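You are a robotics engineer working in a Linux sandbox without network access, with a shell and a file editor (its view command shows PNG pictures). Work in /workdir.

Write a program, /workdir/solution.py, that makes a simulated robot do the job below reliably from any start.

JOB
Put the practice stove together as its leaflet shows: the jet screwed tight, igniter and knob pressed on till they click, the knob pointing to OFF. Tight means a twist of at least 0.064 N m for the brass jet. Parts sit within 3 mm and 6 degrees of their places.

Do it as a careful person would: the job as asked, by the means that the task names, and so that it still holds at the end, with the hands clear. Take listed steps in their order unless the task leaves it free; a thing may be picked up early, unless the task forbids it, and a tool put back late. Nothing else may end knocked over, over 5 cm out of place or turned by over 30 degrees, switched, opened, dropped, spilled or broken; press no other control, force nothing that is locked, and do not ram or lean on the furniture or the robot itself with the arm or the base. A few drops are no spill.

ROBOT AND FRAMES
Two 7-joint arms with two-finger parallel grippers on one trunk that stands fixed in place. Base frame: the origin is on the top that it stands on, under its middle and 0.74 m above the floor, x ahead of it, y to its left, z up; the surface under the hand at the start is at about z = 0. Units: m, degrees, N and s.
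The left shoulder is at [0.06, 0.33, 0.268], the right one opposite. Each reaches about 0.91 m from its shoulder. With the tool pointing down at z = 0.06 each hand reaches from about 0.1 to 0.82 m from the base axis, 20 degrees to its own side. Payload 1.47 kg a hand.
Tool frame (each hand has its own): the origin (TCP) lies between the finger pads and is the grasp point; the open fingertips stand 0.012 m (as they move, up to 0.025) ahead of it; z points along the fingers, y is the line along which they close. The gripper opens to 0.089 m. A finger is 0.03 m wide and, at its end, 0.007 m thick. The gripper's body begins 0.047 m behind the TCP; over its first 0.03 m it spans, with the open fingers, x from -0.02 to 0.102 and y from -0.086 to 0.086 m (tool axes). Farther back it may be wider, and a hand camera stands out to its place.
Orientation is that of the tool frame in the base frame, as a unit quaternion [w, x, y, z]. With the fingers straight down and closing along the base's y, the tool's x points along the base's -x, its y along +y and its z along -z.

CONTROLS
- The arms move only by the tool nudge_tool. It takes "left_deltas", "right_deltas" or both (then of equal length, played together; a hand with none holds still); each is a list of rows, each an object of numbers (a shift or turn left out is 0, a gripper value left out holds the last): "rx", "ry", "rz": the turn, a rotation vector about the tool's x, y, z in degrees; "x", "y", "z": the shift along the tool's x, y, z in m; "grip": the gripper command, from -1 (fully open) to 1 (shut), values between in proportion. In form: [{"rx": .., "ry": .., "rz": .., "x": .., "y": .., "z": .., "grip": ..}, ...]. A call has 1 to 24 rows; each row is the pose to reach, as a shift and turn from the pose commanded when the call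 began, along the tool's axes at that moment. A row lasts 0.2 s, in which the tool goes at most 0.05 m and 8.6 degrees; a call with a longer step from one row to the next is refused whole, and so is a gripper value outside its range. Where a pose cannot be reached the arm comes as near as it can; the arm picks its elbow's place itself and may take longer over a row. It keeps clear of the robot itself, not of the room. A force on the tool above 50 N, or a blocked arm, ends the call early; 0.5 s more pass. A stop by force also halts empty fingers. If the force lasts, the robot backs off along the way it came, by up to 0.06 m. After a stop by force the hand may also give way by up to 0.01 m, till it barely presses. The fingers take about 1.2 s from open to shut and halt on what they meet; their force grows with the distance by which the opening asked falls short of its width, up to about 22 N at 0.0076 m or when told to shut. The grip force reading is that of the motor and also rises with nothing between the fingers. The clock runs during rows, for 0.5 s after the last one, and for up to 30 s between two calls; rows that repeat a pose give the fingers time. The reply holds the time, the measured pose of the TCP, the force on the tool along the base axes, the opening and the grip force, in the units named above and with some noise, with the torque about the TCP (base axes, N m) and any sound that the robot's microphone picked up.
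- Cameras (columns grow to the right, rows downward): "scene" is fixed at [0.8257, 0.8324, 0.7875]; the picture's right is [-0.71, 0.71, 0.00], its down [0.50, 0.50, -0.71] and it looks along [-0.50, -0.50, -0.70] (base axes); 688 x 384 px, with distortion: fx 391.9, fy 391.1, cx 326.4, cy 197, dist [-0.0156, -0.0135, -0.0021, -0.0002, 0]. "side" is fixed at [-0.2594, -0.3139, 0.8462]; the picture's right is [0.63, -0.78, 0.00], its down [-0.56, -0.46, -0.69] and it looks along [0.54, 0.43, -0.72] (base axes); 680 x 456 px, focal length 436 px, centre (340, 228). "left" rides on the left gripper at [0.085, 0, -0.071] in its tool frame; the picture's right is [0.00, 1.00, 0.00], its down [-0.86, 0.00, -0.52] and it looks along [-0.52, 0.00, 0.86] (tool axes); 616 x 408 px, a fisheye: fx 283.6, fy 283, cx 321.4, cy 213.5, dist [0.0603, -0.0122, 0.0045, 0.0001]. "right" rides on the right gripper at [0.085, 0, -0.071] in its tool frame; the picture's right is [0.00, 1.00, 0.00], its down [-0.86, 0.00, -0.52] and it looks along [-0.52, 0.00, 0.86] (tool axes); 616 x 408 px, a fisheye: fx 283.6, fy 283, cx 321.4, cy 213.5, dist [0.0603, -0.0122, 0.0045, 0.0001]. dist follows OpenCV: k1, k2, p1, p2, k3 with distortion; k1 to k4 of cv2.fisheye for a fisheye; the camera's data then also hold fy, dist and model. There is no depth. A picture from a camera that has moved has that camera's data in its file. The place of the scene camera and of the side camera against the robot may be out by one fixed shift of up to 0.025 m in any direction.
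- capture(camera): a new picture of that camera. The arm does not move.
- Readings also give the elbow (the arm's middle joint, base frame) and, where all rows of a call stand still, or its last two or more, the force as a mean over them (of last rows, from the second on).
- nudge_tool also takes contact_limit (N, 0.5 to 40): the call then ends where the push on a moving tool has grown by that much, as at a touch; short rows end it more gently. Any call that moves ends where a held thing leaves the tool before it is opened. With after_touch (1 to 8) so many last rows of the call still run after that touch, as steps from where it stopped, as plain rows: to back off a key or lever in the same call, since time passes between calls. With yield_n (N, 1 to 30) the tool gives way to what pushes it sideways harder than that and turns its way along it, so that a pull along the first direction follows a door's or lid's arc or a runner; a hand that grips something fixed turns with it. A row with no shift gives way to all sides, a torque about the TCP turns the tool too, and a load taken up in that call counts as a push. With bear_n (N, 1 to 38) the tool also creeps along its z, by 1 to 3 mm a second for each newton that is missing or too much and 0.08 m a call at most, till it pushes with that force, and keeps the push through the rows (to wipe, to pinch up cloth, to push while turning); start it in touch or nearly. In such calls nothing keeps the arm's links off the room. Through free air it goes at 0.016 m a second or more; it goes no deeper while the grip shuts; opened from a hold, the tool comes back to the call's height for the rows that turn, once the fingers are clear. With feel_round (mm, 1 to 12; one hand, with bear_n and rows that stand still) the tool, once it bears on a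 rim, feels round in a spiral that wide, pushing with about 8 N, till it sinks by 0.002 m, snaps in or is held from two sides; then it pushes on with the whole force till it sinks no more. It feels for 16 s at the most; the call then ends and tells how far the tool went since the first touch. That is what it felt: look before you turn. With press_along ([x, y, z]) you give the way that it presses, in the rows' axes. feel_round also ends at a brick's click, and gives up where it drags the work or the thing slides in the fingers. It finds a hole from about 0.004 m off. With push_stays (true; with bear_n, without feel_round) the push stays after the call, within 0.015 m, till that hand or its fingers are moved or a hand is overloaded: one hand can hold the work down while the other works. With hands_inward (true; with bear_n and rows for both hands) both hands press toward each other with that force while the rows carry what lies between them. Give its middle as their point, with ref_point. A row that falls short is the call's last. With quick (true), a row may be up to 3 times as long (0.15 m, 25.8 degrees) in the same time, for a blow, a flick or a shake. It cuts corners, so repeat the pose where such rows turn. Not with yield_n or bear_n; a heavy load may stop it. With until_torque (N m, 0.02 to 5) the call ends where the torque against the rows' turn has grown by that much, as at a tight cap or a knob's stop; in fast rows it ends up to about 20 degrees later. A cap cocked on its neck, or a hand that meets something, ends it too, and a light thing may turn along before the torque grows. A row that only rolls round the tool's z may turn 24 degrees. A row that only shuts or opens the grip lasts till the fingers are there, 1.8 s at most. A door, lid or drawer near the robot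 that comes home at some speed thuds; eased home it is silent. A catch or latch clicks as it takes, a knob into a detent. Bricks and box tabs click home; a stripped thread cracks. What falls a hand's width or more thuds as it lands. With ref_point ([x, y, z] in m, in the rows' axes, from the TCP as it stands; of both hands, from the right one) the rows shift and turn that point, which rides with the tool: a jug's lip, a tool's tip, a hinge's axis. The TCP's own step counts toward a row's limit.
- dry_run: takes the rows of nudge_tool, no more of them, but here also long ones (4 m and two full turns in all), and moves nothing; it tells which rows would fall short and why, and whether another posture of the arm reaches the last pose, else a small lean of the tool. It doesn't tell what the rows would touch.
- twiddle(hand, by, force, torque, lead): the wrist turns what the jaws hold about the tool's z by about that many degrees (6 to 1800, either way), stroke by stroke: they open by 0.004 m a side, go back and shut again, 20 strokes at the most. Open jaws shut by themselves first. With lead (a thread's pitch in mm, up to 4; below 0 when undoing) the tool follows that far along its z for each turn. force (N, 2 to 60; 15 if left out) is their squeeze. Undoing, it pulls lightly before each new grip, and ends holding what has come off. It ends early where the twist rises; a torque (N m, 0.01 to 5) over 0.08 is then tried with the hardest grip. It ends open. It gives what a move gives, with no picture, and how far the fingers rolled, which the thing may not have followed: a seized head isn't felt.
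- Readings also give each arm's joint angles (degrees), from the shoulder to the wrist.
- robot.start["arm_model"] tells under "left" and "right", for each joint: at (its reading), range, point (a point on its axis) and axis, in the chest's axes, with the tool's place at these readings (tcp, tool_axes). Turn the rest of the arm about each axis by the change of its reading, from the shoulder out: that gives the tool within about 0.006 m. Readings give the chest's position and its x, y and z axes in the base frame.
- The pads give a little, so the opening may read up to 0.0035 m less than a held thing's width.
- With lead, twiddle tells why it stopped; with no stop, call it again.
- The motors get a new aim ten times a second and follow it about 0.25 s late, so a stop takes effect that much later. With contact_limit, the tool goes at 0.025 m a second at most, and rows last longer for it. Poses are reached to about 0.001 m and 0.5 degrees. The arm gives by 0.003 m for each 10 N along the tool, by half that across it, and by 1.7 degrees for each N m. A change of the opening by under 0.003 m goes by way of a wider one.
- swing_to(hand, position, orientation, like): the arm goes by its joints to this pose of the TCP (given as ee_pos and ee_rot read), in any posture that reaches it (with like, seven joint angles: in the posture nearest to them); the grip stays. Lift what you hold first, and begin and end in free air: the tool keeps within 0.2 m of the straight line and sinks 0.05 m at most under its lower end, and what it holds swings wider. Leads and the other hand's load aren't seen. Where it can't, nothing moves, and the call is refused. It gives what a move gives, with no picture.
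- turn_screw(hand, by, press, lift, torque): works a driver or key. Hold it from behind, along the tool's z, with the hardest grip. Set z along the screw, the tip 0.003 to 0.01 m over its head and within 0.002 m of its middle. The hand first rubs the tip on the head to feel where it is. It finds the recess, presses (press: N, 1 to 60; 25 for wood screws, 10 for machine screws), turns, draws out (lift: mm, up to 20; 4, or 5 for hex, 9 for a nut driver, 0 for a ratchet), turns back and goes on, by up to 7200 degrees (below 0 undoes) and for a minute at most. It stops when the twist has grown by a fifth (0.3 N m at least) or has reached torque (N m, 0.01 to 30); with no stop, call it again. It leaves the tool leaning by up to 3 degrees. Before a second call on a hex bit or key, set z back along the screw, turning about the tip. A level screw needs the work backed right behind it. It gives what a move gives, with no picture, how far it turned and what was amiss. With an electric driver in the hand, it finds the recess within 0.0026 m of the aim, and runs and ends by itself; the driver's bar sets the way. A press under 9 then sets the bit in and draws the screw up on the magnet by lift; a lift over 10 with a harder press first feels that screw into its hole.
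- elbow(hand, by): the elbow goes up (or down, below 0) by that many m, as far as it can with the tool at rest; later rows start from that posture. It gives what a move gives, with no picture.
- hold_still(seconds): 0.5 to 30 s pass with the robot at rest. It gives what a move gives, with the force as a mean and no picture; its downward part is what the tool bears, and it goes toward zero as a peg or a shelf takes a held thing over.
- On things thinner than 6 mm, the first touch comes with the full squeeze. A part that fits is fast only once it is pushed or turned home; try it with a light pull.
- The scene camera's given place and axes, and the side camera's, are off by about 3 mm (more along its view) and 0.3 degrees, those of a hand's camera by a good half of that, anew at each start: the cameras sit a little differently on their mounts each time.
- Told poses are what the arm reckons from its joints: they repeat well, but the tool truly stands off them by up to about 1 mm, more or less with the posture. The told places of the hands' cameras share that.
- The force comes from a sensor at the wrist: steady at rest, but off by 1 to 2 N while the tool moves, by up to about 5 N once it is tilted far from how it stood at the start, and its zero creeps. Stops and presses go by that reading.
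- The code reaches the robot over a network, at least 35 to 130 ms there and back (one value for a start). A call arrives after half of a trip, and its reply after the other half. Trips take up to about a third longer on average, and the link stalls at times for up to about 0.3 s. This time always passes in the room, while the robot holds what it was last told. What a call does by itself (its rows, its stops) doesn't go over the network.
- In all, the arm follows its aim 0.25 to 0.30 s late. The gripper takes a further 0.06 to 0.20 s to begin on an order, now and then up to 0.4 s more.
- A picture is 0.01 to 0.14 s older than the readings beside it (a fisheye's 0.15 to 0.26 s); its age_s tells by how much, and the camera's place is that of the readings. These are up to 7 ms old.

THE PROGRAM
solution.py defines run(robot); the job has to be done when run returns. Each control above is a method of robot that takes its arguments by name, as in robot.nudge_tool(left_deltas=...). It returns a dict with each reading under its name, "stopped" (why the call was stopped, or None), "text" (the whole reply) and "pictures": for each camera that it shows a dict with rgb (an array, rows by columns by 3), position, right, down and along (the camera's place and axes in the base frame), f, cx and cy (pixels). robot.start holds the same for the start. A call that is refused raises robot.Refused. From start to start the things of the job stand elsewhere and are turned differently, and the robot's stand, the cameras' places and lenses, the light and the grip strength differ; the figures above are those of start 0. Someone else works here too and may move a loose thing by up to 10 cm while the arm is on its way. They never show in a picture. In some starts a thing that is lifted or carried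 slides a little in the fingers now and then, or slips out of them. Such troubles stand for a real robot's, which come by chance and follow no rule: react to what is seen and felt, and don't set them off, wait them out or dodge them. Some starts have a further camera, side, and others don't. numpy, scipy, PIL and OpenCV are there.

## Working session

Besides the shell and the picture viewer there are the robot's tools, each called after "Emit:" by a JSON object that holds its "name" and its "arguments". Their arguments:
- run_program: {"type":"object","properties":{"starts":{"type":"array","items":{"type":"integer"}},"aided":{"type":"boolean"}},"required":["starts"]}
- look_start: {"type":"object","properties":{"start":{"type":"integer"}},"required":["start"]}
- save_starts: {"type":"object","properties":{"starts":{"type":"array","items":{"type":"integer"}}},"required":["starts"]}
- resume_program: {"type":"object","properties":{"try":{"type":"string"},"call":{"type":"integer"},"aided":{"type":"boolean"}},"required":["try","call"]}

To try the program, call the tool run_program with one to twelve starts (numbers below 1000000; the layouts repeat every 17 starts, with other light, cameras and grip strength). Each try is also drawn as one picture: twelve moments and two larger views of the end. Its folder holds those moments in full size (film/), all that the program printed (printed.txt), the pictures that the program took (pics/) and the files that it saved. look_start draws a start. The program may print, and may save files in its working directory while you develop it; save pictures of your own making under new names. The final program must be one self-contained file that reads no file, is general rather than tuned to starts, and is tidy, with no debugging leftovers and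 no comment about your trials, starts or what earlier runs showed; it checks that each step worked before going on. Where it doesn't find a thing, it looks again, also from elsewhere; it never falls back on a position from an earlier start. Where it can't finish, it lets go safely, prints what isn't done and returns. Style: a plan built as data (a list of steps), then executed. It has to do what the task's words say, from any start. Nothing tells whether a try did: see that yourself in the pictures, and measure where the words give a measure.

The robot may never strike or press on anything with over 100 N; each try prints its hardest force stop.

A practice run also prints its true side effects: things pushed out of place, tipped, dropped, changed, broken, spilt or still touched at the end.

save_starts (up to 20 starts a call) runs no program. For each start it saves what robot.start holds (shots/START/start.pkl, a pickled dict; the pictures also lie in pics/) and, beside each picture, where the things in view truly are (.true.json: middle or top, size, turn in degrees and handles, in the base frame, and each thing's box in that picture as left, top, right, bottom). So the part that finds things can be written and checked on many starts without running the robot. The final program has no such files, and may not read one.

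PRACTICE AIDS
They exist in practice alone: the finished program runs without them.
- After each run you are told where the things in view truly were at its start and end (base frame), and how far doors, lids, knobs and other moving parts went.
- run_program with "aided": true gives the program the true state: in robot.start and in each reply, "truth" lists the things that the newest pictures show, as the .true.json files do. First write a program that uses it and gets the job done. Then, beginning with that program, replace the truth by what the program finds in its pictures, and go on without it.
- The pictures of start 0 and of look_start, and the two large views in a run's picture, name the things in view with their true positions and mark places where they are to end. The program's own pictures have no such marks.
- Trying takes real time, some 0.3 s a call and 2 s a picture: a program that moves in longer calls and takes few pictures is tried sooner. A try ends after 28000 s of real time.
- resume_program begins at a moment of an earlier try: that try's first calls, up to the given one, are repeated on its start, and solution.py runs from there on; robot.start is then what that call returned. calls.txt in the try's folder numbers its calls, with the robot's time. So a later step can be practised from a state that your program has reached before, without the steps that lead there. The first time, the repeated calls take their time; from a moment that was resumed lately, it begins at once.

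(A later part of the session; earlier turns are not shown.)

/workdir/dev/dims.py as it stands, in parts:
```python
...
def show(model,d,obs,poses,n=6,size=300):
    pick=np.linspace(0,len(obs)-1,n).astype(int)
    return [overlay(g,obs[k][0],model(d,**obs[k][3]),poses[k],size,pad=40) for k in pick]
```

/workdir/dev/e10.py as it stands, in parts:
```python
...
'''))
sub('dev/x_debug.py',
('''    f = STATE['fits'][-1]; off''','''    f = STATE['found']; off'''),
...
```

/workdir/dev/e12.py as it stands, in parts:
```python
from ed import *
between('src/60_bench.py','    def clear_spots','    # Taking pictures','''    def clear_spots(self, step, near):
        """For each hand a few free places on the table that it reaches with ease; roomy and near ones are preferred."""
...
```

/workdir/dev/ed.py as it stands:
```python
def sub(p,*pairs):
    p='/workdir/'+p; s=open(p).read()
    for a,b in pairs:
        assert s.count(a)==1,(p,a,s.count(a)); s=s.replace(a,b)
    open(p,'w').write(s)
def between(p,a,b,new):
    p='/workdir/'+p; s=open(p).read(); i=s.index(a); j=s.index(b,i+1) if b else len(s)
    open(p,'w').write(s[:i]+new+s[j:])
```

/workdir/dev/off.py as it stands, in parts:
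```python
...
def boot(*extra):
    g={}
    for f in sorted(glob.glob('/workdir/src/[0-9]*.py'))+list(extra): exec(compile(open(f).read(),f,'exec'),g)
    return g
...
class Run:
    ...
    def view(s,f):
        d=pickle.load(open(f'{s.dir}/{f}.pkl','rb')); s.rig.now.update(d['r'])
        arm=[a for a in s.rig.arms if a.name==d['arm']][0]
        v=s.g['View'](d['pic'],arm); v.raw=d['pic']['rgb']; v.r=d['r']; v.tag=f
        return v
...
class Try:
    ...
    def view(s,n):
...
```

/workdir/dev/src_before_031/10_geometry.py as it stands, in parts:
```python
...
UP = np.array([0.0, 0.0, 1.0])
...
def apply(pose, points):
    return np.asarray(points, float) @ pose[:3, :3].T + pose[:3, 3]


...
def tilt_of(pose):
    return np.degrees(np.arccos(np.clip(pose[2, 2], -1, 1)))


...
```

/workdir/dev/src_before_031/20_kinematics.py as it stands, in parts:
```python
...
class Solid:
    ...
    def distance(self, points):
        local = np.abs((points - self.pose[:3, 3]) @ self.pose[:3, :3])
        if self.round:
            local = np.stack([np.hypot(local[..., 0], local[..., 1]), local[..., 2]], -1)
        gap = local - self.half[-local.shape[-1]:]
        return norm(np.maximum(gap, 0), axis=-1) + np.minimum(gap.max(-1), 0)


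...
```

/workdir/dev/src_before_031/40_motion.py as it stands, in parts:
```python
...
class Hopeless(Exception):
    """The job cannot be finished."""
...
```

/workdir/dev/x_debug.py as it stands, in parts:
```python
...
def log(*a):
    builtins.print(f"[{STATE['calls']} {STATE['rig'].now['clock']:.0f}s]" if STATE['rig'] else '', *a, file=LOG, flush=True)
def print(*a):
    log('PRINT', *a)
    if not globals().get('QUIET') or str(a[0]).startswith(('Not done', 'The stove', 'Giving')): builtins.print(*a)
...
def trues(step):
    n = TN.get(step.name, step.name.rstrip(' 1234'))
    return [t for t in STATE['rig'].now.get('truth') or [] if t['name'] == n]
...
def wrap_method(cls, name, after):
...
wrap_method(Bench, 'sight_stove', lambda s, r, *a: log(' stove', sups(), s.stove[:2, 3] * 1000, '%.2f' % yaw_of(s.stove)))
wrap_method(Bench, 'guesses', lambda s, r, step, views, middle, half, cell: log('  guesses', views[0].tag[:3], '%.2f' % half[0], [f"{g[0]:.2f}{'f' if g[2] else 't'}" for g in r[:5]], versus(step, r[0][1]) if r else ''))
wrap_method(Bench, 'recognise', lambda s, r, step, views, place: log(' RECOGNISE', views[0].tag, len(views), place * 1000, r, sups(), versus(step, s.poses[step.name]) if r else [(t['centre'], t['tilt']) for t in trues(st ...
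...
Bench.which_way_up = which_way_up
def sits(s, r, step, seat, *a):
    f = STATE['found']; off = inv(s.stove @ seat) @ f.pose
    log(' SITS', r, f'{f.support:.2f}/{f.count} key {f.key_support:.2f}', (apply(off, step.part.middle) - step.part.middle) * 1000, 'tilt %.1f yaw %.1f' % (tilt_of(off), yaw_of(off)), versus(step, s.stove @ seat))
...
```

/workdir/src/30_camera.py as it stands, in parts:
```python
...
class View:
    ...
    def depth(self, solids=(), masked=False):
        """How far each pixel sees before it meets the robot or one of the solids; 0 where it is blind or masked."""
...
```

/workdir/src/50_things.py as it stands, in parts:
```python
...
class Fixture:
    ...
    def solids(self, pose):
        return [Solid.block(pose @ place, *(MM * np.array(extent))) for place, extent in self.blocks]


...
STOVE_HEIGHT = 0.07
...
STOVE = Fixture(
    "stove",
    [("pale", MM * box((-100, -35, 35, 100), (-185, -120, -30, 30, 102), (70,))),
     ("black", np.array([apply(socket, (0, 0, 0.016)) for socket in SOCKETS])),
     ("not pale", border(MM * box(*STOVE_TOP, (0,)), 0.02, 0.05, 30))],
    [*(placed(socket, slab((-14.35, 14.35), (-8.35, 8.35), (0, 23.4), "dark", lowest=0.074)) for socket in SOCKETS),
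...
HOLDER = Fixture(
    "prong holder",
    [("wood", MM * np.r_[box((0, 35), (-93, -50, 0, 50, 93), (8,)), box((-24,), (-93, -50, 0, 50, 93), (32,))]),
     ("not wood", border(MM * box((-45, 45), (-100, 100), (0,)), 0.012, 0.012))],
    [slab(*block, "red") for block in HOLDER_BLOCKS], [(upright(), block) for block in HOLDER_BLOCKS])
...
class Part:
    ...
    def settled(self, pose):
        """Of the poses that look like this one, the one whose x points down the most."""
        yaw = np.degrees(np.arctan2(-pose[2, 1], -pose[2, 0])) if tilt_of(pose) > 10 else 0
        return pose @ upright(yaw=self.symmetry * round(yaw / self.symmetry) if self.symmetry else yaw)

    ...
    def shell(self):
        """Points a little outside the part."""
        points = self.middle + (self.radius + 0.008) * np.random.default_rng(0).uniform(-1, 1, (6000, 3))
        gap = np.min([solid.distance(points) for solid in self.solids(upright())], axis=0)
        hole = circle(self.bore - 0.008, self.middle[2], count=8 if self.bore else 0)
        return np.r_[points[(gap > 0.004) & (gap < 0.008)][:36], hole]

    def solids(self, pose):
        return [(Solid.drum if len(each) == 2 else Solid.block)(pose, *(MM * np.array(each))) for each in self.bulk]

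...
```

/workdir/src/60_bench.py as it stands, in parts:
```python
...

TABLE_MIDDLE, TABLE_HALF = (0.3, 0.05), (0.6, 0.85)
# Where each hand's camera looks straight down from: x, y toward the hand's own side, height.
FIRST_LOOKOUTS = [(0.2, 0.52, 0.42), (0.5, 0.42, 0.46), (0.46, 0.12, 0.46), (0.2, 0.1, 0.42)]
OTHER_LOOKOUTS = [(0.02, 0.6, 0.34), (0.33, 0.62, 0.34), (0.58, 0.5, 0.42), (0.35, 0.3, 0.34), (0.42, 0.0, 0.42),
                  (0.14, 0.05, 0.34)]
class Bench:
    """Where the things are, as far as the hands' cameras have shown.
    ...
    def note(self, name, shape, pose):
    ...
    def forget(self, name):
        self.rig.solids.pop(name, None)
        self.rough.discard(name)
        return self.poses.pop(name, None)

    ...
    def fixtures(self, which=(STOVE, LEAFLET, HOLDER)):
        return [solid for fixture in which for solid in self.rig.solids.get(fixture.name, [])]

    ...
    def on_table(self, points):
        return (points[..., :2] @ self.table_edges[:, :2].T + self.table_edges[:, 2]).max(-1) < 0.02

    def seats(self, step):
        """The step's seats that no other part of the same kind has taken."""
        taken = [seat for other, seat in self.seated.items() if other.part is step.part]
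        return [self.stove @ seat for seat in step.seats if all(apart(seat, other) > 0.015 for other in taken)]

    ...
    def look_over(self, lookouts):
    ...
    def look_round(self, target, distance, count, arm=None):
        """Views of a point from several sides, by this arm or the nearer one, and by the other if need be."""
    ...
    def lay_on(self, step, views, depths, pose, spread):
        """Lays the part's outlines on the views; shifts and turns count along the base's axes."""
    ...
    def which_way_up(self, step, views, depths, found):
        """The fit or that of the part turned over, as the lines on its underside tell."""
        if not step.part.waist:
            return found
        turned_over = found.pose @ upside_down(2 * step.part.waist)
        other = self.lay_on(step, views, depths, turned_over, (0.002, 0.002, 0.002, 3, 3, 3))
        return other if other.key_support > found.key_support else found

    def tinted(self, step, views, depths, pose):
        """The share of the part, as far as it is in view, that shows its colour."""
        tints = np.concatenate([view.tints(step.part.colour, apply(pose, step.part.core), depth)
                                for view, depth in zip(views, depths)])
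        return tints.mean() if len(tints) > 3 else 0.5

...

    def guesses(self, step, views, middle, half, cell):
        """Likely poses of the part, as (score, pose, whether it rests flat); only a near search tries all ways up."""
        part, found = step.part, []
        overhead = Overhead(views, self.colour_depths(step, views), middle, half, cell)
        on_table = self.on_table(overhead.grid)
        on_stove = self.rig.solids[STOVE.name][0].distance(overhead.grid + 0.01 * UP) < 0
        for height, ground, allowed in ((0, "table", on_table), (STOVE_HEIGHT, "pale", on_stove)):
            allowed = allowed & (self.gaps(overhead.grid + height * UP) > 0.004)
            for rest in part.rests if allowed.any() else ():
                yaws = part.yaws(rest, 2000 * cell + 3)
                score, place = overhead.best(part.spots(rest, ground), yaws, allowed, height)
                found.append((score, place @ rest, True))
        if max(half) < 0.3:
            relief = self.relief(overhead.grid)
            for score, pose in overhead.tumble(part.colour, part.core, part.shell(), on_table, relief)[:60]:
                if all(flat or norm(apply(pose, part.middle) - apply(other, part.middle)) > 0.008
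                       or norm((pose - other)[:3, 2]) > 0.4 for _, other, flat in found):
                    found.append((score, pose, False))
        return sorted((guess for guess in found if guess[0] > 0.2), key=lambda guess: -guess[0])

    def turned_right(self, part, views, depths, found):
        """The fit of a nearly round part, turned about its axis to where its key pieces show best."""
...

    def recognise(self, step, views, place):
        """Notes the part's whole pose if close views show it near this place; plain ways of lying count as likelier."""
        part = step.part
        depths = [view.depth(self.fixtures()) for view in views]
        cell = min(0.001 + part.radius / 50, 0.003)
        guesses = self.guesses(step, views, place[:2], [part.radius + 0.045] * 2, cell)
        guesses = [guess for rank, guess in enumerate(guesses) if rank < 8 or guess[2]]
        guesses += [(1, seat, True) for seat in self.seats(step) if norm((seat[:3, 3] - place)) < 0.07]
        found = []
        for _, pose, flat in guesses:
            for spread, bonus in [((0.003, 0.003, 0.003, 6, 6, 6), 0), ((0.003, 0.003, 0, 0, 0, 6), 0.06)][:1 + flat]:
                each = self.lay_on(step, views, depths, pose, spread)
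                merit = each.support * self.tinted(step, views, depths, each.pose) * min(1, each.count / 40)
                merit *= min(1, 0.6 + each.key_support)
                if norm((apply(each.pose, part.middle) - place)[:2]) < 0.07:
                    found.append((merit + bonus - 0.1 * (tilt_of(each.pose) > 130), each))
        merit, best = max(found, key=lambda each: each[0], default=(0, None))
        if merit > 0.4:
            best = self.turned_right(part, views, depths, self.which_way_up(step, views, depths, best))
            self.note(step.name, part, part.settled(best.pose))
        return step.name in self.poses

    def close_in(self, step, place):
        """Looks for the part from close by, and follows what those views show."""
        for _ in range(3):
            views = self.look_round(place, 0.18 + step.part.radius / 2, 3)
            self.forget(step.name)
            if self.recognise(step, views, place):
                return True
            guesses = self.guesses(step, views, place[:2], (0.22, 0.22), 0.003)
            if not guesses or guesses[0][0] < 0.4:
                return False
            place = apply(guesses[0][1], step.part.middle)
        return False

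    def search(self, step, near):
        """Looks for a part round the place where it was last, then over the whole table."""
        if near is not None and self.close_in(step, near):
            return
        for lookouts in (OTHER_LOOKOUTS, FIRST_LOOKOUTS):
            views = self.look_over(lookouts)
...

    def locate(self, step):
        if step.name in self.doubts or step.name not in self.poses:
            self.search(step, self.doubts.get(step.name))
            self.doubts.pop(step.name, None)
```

```bash
cd /workdir/dev; cp -r ../src src_before_033; cat > e13.py <<'EOF'
from ed import *
sub('src/60_bench.py',
('''    def guesses(self, step, views, middle, half, cell):
        """Likely poses of the part, as (score, pose, whether it rests flat); only a near search tries all ways up."""
''','''    def guesses(self, step, views, middle, half, cell, tried=()):
        """Likely poses of the part away from the places tried, as (score, pose, whether it rests flat).

        Only a near search tries all ways up."""
'''),
('''        on_table = self.on_table(overhead.grid)
        on_stove = self.rig.solids[STOVE.name][0].distance(overhead.grid + 0.01 * UP) < 0
        for height, ground, allowed in ((0, "table", on_table), (STOVE_HEIGHT, "pale", on_stove)):
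''','''        untried = self.on_table(overhead.grid)
        for place in tried:
            untried &= norm((overhead.grid - place)[..., :2], axis=-1) > 0.03
        on_stove = self.rig.solids[STOVE.name][0].distance(overhead.grid + 0.01 * UP) < 0
        for height, ground, allowed in ((0, "table", untried), (STOVE_HEIGHT, "pale", untried & on_stove)):
'''),
('part.shell(), on_table, relief)','part.shell(), untried, relief)'),
('''        return sorted((guess for guess in found if guess[0] > 0.2), key=lambda guess: -guess[0])
''','''        found = sorted((guess for guess in found if guess[0] > 0.2), key=lambda guess: -guess[0])
        return [guess for rank, guess in enumerate(found) if rank < 8 or guess[2]]

    def weigh(self, step, views, depths, pose, flat):
        """How well the views bear out a guess, and its fit; plain ways of lying count as likelier."""
        found = []
        for spread, bonus in [((0.003, 0.003, 0.003, 6, 6, 6), 0), ((0.003, 0.003, 0, 0, 0, 6), 0.06)][:1 + flat]:
            each = self.lay_on(step, views, depths, pose, spread)
            merit = each.support * self.tinted(step, views, depths, each.pose) * min(1, each.count / 40)
            found.append((merit * min(1, 0.6 + each.key_support) + bonus - 0.1 * (tilt_of(each.pose) > 130), each))
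        return max(found, key=lambda each: each[0])
'''))
between('src/60_bench.py','    def recognise','    def locate','''    def recognise(self, step, views, place):
        """Notes the part's whole pose if close views show it near this place."""
        part, depths = step.part, [view.depth(self.fixtures()) for view in views]
        guesses = self.guesses(step, views, place[:2], [part.radius + 0.045] * 2, min(0.001 + part.radius / 50, 0.003))
        guesses += [(1, seat, True) for seat in self.seats(step) if norm((seat[:3, 3] - place)) < 0.07]
        found = [self.weigh(step, views, depths, pose, flat) for _, pose, flat in guesses]
        merit, best = max((each for each in found if norm((apply(each[1].pose, part.middle) - place)[:2]) < 0.07),
                          key=lambda each: each[0], default=(0, None))
        if merit > 0.4:
            best = self.turned_right(part, views, depths, self.which_way_up(step, views, depths, best))
            self.note(step.name, part, part.settled(best.pose))
        return step.name in self.poses

    def lead(self, step, views, areas, tried):
        """The likeliest untried place of the part in these areas, each a middle and half sizes; None if there is none."""
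        depths = [view.depth(self.fixtures()) for view in views]
        leads = [(self.weigh(step, views, depths, pose, flat)[0] + 0.3 * score, pose) for middle, half in areas
                 for score, pose, flat in self.guesses(step, views, middle, half, 0.003, tried) if score > 0.35]
        return apply(max(leads, key=lambda each: each[0])[1], step.part.middle) if leads else None

    def close_in(self, step, place, tried):
        """Looks for the part from close by, and follows what those views show."""
        for _ in range(3):
            if place is None:
                break
            views = self.look_round(place, 0.18 + step.part.radius / 2, 3)
            self.forget(step.name)
            if self.recognise(step, views, place):
                return True
            tried.append(place)
            place = self.lead(step, views, [(place[:2], NEARBY)], tried)
        return False

    def search(self, step, near):
        """Looks for a part round the place where it was last, then over the whole table."""
        if self.close_in(step, near, []):
            return
        areas = [(TABLE_MIDDLE, TABLE_HALF), *((self.poses[each.name][:2, 3], NEARBY) for each in (STOVE, HOLDER))]
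        areas += [] if near is None else [(near[:2], NEARBY)]
        for lookouts in (OTHER_LOOKOUTS, FIRST_LOOKOUTS):
            views, tried = self.look_over(lookouts), []
            if any(self.close_in(step, self.lead(step, views, areas, tried), tried) for _ in range(3)):
                return
        raise Hopeless(f"the {step.name} is not to be seen")

''')
sub('src/60_bench.py',('TABLE_MIDDLE, TABLE_HALF = (0.3, 0.05), (0.6, 0.85)','TABLE_MIDDLE, TABLE_HALF, NEARBY = (0.3, 0.05), (0.6, 0.85), (0.22, 0.22)'))
sub('dev/x_debug.py',("lambda s, r, step, views, middle, half, cell: log(","lambda s, r, step, views, middle, half, cell, *a: log("),
("def sits(s, r","wrap_method(Bench, 'lead', lambda s, r, step, views, areas, tried: log(' LEAD', views[0].tag, None if r is None else r * 1000, [(t['centre'], t['tilt']) for t in trues(step)]))\ndef sits(s, r"))
EOF
python3 e13.py; cat > v7.py <<'EOF'
from off import *
g=boot(); globals().update(g); np.set_printoptions(precision=0,suppress=True,linewidth=200)
t=Try(g,'032_start89'); st=t.steps['burner cup']; b=t.bench
_w=Bench.weigh
def weigh(s,step,views,depths,pose,flat):
    r=_w(s,step,views,depths,pose,flat); print('    ',apply(pose,step.part.middle)*1000,flat,'%.2f sup %.2f/%d key %.2f'%(r[0],r[1].support,r[1].count,r[1].key_support)); return r
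Bench.weigh=weigh
V=[t.view(n) for n in (21,22,23)]; b.forget(st.name); t0=time.time()
print(b.lead(st,V,[((.307,.387),NEARBY)],[np.array([.307,.387,0])])*1000,time.time()-t0)
V=[t.view(n) for n in range(30,42)]; b.forget(st.name); t0=time.time()
areas = [(TABLE_MIDDLE, TABLE_HALF), *((b.poses[each.name][:2, 3], NEARBY) for each in (STOVE, HOLDER))]
print(b.lead(st,V,areas,[])*1000,time.time()-t0)
EOF
OMP_NUM_THREADS=1 python3 v7.py
```

```text
     [449. 554.  51.] False 0.13 sup 0.60/30 key 0.06
     [476. 569.  29.] False 0.18 sup 0.36/225 key 0.45
     [488. 527.  46.] False 0.14 sup 0.42/26 key 0.42
     [480. 553.  38.] False 0.26 sup 0.41/208 key 0.39
     [495. 563.  25.] False 0.30 sup 0.41/211 key 0.82
     [483. 544.  41.] False 0.19 sup 0.36/236 key 0.24
     [459. 543.  54.] False 0.40 sup 0.59/59 key 0.60
     [442. 551.  55.] False -0.06 sup 0.25/8 key 0.40
     [361. 225.  88.] True 0.25 sup 0.20/379 key 0.40
     [318. 305.  18.] True 0.92 sup 0.86/1008 key 0.70
[318. 305.  18.] 3.0760436058044434
     [317. 143.  88.] True 0.30 sup 0.24/695 key 0.38
     [318. 307.  18.] True 0.98 sup 0.92/737 key 0.92
     [319. 145.  88.] True 0.29 sup 0.24/695 key 0.37
     [533. -49.  35.] False 0.42 sup 0.46/390 key 0.40
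     [528. -56.  46.] False 0.35 sup 0.41/218 key 0.33
     [528. -43.  51.] False 0.45 sup 0.49/199 key 0.59
     [326. 313.  12.] False 0.11 sup 0.25/139 key 0.25
     [331. 304.  10.] False 0.11 sup 0.25/52 key 0.26
     [533.   6.  50.] False 0.61 sup 0.61/76 key 0.61
     [532.  32.  45.] False 0.33 sup 0.33/443 key 0.40
     [317. 309.  18.] True 0.98 sup 0.92/737 key 0.92
     [ 617. -105.   36.] False 0.25 sup 0.52/21 key 0.65
     [ 589. -101.   46.] False 0.24 sup 0.32/101 key 0.18
     [396. -47.  85.] False 0.24 sup 0.26/475 key 0.40
     [ 596. -102.   51.] False 0.38 sup 0.45/58 key 0.26
     [369. -50.  84.] False 0.24 sup 0.24/484 key 0.40
     [586. -87.  24.] False 0.20 sup 0.20/59 key 0.40
     [594. -95.  45.] False 0.35 sup 0.39/70 key 0.32
     [ 731. -343.   49.] False 0.29 sup 0.32/76 key 0.32
[318. 307.  18.] 20.222167491912842
```

```bash
cd /workdir; ls; ls dev; ls src; wc -l src/*.py; cat dev/build.sh
```

```text
dev
pics
runs
shots
solution.py
src
start0
v
base0.py
build.sh
c1.py
cam.py
camL.pkl
dims.py
e1.py
e10.py
e11.py
e12.py
e13.py
e2.py
e3.py
e4.py
e5.py
e6.py
e7.py
e8.py
e9.py
ed.py
f1.py
f2.py
f3.py
g1.py
g2.py
g3.py
g4.py
h1.py
h2.py
h3.py
h4.py
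h5.py
h6.py
h7.py
h8.py
h9.py
k1.py
k2.py
k3.py
kin0.py
m1.py
m2.py
m3.py
meas.py
off.py
p1.py
p2.py
p3.py
p4.py
p5.py
ps.py
r1.py
r2.py
r3.py
r4.py
r5.py
r6.py
s1.py
s2.py
s3.py
sheet.py
show_parts.py
solution_019.py
solution_029.py
src_before_026
src_before_029
src_before_031
src_before_033
sum.sh
t1.py
t10.py
t2.py
t3.py
t4.py
t5.py
t6.py
t7.py
t8.py
t9.py
u1.py
u2.py
u3.py
u4.py
u5.py
u6.py
v1.py
v2.py
v3.py
v4.py
v5.py
v6.py
v7.py
x_asm.py
x_common.py
x_debug.py
x_drop.py
x_drop2.py
x_flip.py
x_on.py
x_parts.py
x_rings.py
x_survey.py
x_t.py
00_head.py
10_geometry.py
20_kinematics.py
30_camera.py
35_search.py
40_motion.py
50_things.py
60_bench.py
70_work.py
90_plan.py
    11 src/00_head.py
    75 src/10_geometry.py
   152 src/20_kinematics.py
   275 src/30_camera.py
    84 src/35_search.py
   331 src/40_motion.py
   318 src/50_things.py
   357 src/60_bench.py
   380 src/70_work.py
    81 src/90_plan.py
  2064 total
#!/bin/bash
# usage: build.sh extra files...
cd /workdir; cat src/[0-9]*.py "$@" > solution.py; python3 -c "import ast;ast.parse(open('/workdir/solution.py').read())"
```

```bash
cd /workdir; cat src/00_head.py src/10_geometry.py src/20_kinematics.py
```

```text
import itertools
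from dataclasses import dataclass, field, replace

import cv2
import numpy as np
from numpy.linalg import inv, norm
from scipy import ndimage
from scipy.sparse.csgraph import dijkstra
from scipy.spatial import ConvexHull
from scipy.spatial.transform import Rotation

# ---------------------------------------------------------------- geometry

UP = np.array([0.0, 0.0, 1.0])
TOOL_DOWN = np.diag([-1.0, 1.0, -1.0])


def spin(vector):
    """Rotation matrix of a rotation vector in degrees."""
    return Rotation.from_rotvec(vector, degrees=True).as_matrix()


def unspin(matrix):
    return Rotation.from_matrix(matrix).as_rotvec(degrees=True)


def frame(position=(0, 0, 0), rotation=np.eye(3)):
    pose = np.eye(4)
    pose[:3, :3], pose[:3, 3] = rotation, position
    return pose


def upright(x=0.0, y=0.0, z=0.0, yaw=0.0):
    return frame((x, y, z), spin((0, 0, yaw)))


def tool_pose(position, yaw, pitch=0.0, roll=0.0):
    """Fingers down; at yaw 0 the camera sits toward -x, and a pitch of 31 makes it look straight down."""
    return frame(position, spin((0, 0, yaw)) @ TOOL_DOWN @ spin((0, pitch, 0)) @ spin((roll, 0, 0)))


def moved(pose, shift):
    """The pose shifted along the axes that it is given in."""
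    return frame(pose[:3, 3] + shift, pose[:3, :3])


def drawn_back(tool, rise=0.0):
    """A leaning tool drawn back along its fingers, then raised."""
    return moved(tool, rise * UP - 0.025 * norm(tool[:2, 2]) * tool[:3, 2])


def apply(pose, points):
    return np.asarray(points, float) @ pose[:3, :3].T + pose[:3, 3]


def yaw_of(pose):
    return np.degrees(np.arctan2(pose[1, 0], pose[0, 0]))


def tilt_of(pose):
    return np.degrees(np.arccos(np.clip(pose[2, 2], -1, 1)))


def wrap(angle):
    return (angle + 180.0) % 360.0 - 180.0


def apart(a, b):
    """Level distance between two poses."""
    return norm(a[:2, 3] - b[:2, 3])


def circle(radius, z, x=0.0, y=0.0, count=36):
    angle = np.linspace(0, 2 * np.pi, count, endpoint=False)
    return np.c_[x + radius * np.cos(angle), y + radius * np.sin(angle), np.full(count, z)]


def lathe(*profile, x=0.0, y=0.0, count=36):
    """Corners of a round body with these (radius, height) pairs."""
    return np.vstack([circle(radius, z, x, y, count) for radius, z in profile])


def box(xs, ys, zs):
    return np.array(list(itertools.product(xs, ys, zs)), float)


# ---------------------------------------------------------------- the arms' shape and reach

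FULL_OPENING = 0.089
FINGER_HALF_WIDTH = 0.015

# Balls round the right arm as it stands straight up: link, x, y, z from the shoulder, radius. The left mirrors it.
ARM_BALLS = np.array([
    (0, 0, 0, -0.27, 0.064), (0, -0.06, 0, -0.24, 0.035), (0, 0, 0, -0.22, 0.05), (0, 0, 0, -0.19, 0.05),
    (0, 0, 0, -0.16, 0.05), (0, 0, 0, -0.13, 0.05), (1, 0, 0, -0.1, 0.05), (1, 0, 0, -0.07, 0.05),
    (1, 0, 0, -0.035, 0.052), (1, 0, 0, 0, 0.054), (2, 0, 0.06, 0, 0.058), (2, 0, 0.065, 0.06, 0.052),
    (2, 0, 0.055, 0.11, 0.055), (2, 0, 0, 0.12, 0.05), (2, 0, 0, 0.175, 0.05), (3, 0.015, -0.01, 0.235, 0.056),
    (3, 0.0525, 0.005, 0.293, 0.056), (4, 0.0525, -0.055, 0.293, 0.055), (4, 0.01, -0.055, 0.345, 0.055),
    (4, -0.025, -0.02, 0.39, 0.056), (4, -0.025, 0, 0.44, 0.046), (5, -0.025, -0.005, 0.49, 0.045),
    (5, -0.025, -0.05, 0.535, 0.04), (5, -0.025, -0.06, 0.585, 0.038), (5, -0.025, -0.05, 0.635, 0.042),
    (6, -0.03, 0, 0.635, 0.046), (6, -0.07, 0, 0.64, 0.046), (6, -0.101, 0, 0.625, 0.044),
    (6, -0.101, 0, 0.67, 0.044)])
# Balls round the gripper's body and its camera: x, y, z in the tool frame, radius.
HAND_BALLS = np.array([
    (0, 0, -0.175, 0.045), (0, -0.012, -0.135, 0.042), (0, 0.012, -0.135, 0.042), (0, -0.02, -0.1, 0.037),
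    (0, 0.02, -0.1, 0.037), (-0.04, 0, -0.1, 0.027), (0.055, 0, -0.113, 0.012), (0.093, 0, -0.084, 0.024),
    *((x, y, -0.062, 0.017) for x in (-0.013, 0.013) for y in (-0.038, -0.013, 0.013, 0.038))])


def fingertip(opening):
    """How far the fingertips stand ahead of the TCP; they swing on 55 mm links."""
    return 0.0253 - 1.05 * (0.055 - np.sqrt(0.055 ** 2 - (opening / 2 - 0.01) ** 2))


def hand_balls(opening):
    tip, side = fingertip(opening), opening / 2
    knuckle = np.array([np.interp(opening, (0, 0.045, 0.089), values)
                        for values in ((0.044, 0.064, 0.078), (-0.042, -0.049, -0.067))])
    root = np.array([side + 0.009, tip - 0.05])
    finger = [(x, side + 0.004, tip - 0.009, 0.005) for x in (-0.011, 0, 0.011)]
    finger += [(x, side + 0.006, tip - back, 0.008) for x in (-0.008, 0.008) for back in (0.02, 0.034)]
    finger += [(0, *(root + share * (knuckle - root)), 0.012) for share in (0, 0.5, 1)]
    return np.vstack([HAND_BALLS, finger, np.array(finger) * (1, -1, 1, 1)])


@dataclass
class Solid:
    """A box, or an upright cylinder, that the arms keep clear of."""
    pose: np.ndarray
    half: tuple
    round: bool = False

    @staticmethod
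    def block(pose, xs, ys, zs):
        low, high = np.array([xs, ys, zs]).T
        return Solid(pose @ frame((low + high) / 2), (high - low) / 2)

    @staticmethod
    def drum(pose, radius, height):
        return Solid(pose @ upright(z=height / 2), (radius, radius, height / 2), True)

    def distance(self, points):
        local = np.abs((points - self.pose[:3, 3]) @ self.pose[:3, :3])
        if self.round:
            local = np.stack([np.hypot(local[..., 0], local[..., 1]), local[..., 2]], -1)
        gap = local - self.half[-local.shape[-1]:]
        return norm(np.maximum(gap, 0), axis=-1) + np.minimum(gap.max(-1), 0)


TRUNK = [Solid.drum(upright(), 0.054, 0.09), Solid.block(upright(), (-0.12, 0.045), (-0.035, 0.035), (0.05, 0.16)),
         Solid.drum(upright(-0.085), 0.06, 0.9)]


class Chain:
    """Kinematics of one arm, for many postures at once. Angles are the joints' readings."""

    def __init__(self, start, name):
        model = start["arm_model"][name]
        chest = frame(start["chest position"], np.array(start["chest axes"]).T)
        self.limits = np.array(model["range"], float)
        self.points = apply(chest, model["point"])
        self.axes = np.array(model["axis"]) @ chest[:3, :3].T
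        self.axes /= norm(self.axes, axis=1, keepdims=True)
        self.tcp = chest @ frame(model["tcp"], Rotation.from_matrix(np.array(model["tool_axes"]).T).as_matrix())
        straight = self.links(-np.array([model["at"]]))[0]
        self.points = np.array([apply(link, point) for link, point in zip(straight, self.points)])
        self.axes = np.array([link[:3, :3] @ axis for link, axis in zip(straight, self.axes)])
        self.tcp = straight[-1] @ self.tcp
        self.shoulder = self.points[0]
        self.sense = np.sign(self.axes[0, 2])

    def links(self, postures):
        """How each of the eight links has moved from the straight posture."""
        links = np.tile(np.eye(4), (len(postures), 8, 1, 1))
        for joint, (point, axis) in enumerate(zip(self.points, self.axes)):
            angle = np.radians(postures[:, joint])[:, None, None]
            cross = np.cross(np.eye(3), axis)
            step = links[:, joint + 1]
            step[:, :3, :3] += np.sin(angle) * cross + (1 - np.cos(angle)) * (cross @ cross)
            step[:, :3, 3] = point - step[:, :3, :3] @ point
            links[:, joint + 1] = links[:, joint] @ step
        return links

    def pose(self, posture):
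        return self.links(np.array([posture]))[0, -1] @ self.tcp

    def points_at(self, postures):
        """Where the TCP is in each of the postures."""
        return (self.links(postures)[:, -1] @ self.tcp)[:, :3, 3]

    def solve(self, poses, seeds, rounds=30):
        """Postures near the seeds, with the third joint kept, and which of them reach their poses."""
        postures, free = np.array(seeds, float), [0, 1, 3, 4, 5, 6]
        for _ in range(rounds):
            links = self.links(postures)
            tool = links[:, -1] @ self.tcp
            turn = Rotation.from_matrix(poses[:, :3, :3] @ tool[:, :3, :3].transpose(0, 2, 1)).as_rotvec()
            error = np.c_[poses[:, :3, 3] - tool[:, :3, 3], 0.25 * turn]
            links = links[:, free]
            axes = np.einsum("njab,jb->nja", links[..., :3, :3], self.axes[free])
            points = np.einsum("njab,jb->nja", links[..., :3, :3], self.points[free]) + links[..., :3, 3]
            slope = np.concatenate([np.cross(axes, tool[:, None, :3, 3] - points), 0.25 * axes], axis=2)
            step = np.linalg.solve(slope @ slope.transpose(0, 2, 1) + 2e-4 * np.eye(6), slope @ error[..., None])
            step = np.degrees(step[..., 0])
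            postures[:, free] += step * np.minimum(1, 25 / (np.abs(step).max(1, keepdims=True) + 1e-9))
        postures[:, ::2] = wrap(postures[:, ::2])
        return postures, (norm(error, axis=1) < 2e-4) & (self.play(postures) > 4) & (postures[:, 3] > 25)

    def play(self, postures):
        """Degrees to the nearest joint limit."""
        return np.minimum(postures - self.limits[:, 0], self.limits[:, 1] - postures).min(-1)

    def postures_for(self, poses, twists=(0, -25, 25, -55, 55), wrists=(0, 165, -165)):
        """Postures that reach the poses, and the index of the pose for each."""
        index, seeds = [], []
        for number, pose in enumerate(poses):
            offset = pose[:3, 3] - 0.25 * pose[:3, 2] - self.shoulder
            bearing = np.degrees(np.arctan2(offset[1], offset[0]))
            lean = np.interp(norm(offset[:2]), (0.15, 0.4, 0.7), (-45, -10, 50))
            bend = np.interp(norm(offset[:2]), (0.15, 0.4, 0.7), (165, 135, 55))
            for twist, wrist in itertools.product(twists, wrists):
                roll = self.sense * (bearing - yaw_of(pose)) + wrist
                seeds.append((self.sense * bearing - twist, lean, twist, bend, wrist,
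                              (180 - lean - bend) * np.cos(np.radians(wrist)), roll))
                index.append(number)
        postures, good = self.solve(np.array(poses)[index], seeds)
        return postures[good], np.array(index)[good]

    def balls(self, postures, tool_balls):
        """Centres (posture, ball, 3) and radii of the balls round the arm, then of those that ride with the tool."""
        link = np.r_[ARM_BALLS[:, 0].astype(int), np.full(len(tool_balls), 7)]
        centres = np.vstack([ARM_BALLS[:, 1:4] * (1, self.sense, 1) + self.shoulder,
                             apply(self.tcp, tool_balls[:, :3])])
        links = self.links(postures)[:, link]
        return (np.einsum("nkab,kb->nka", links[..., :3, :3], centres) + links[..., :3, 3],
                np.r_[ARM_BALLS[:, 4], tool_balls[:, 3]])
```

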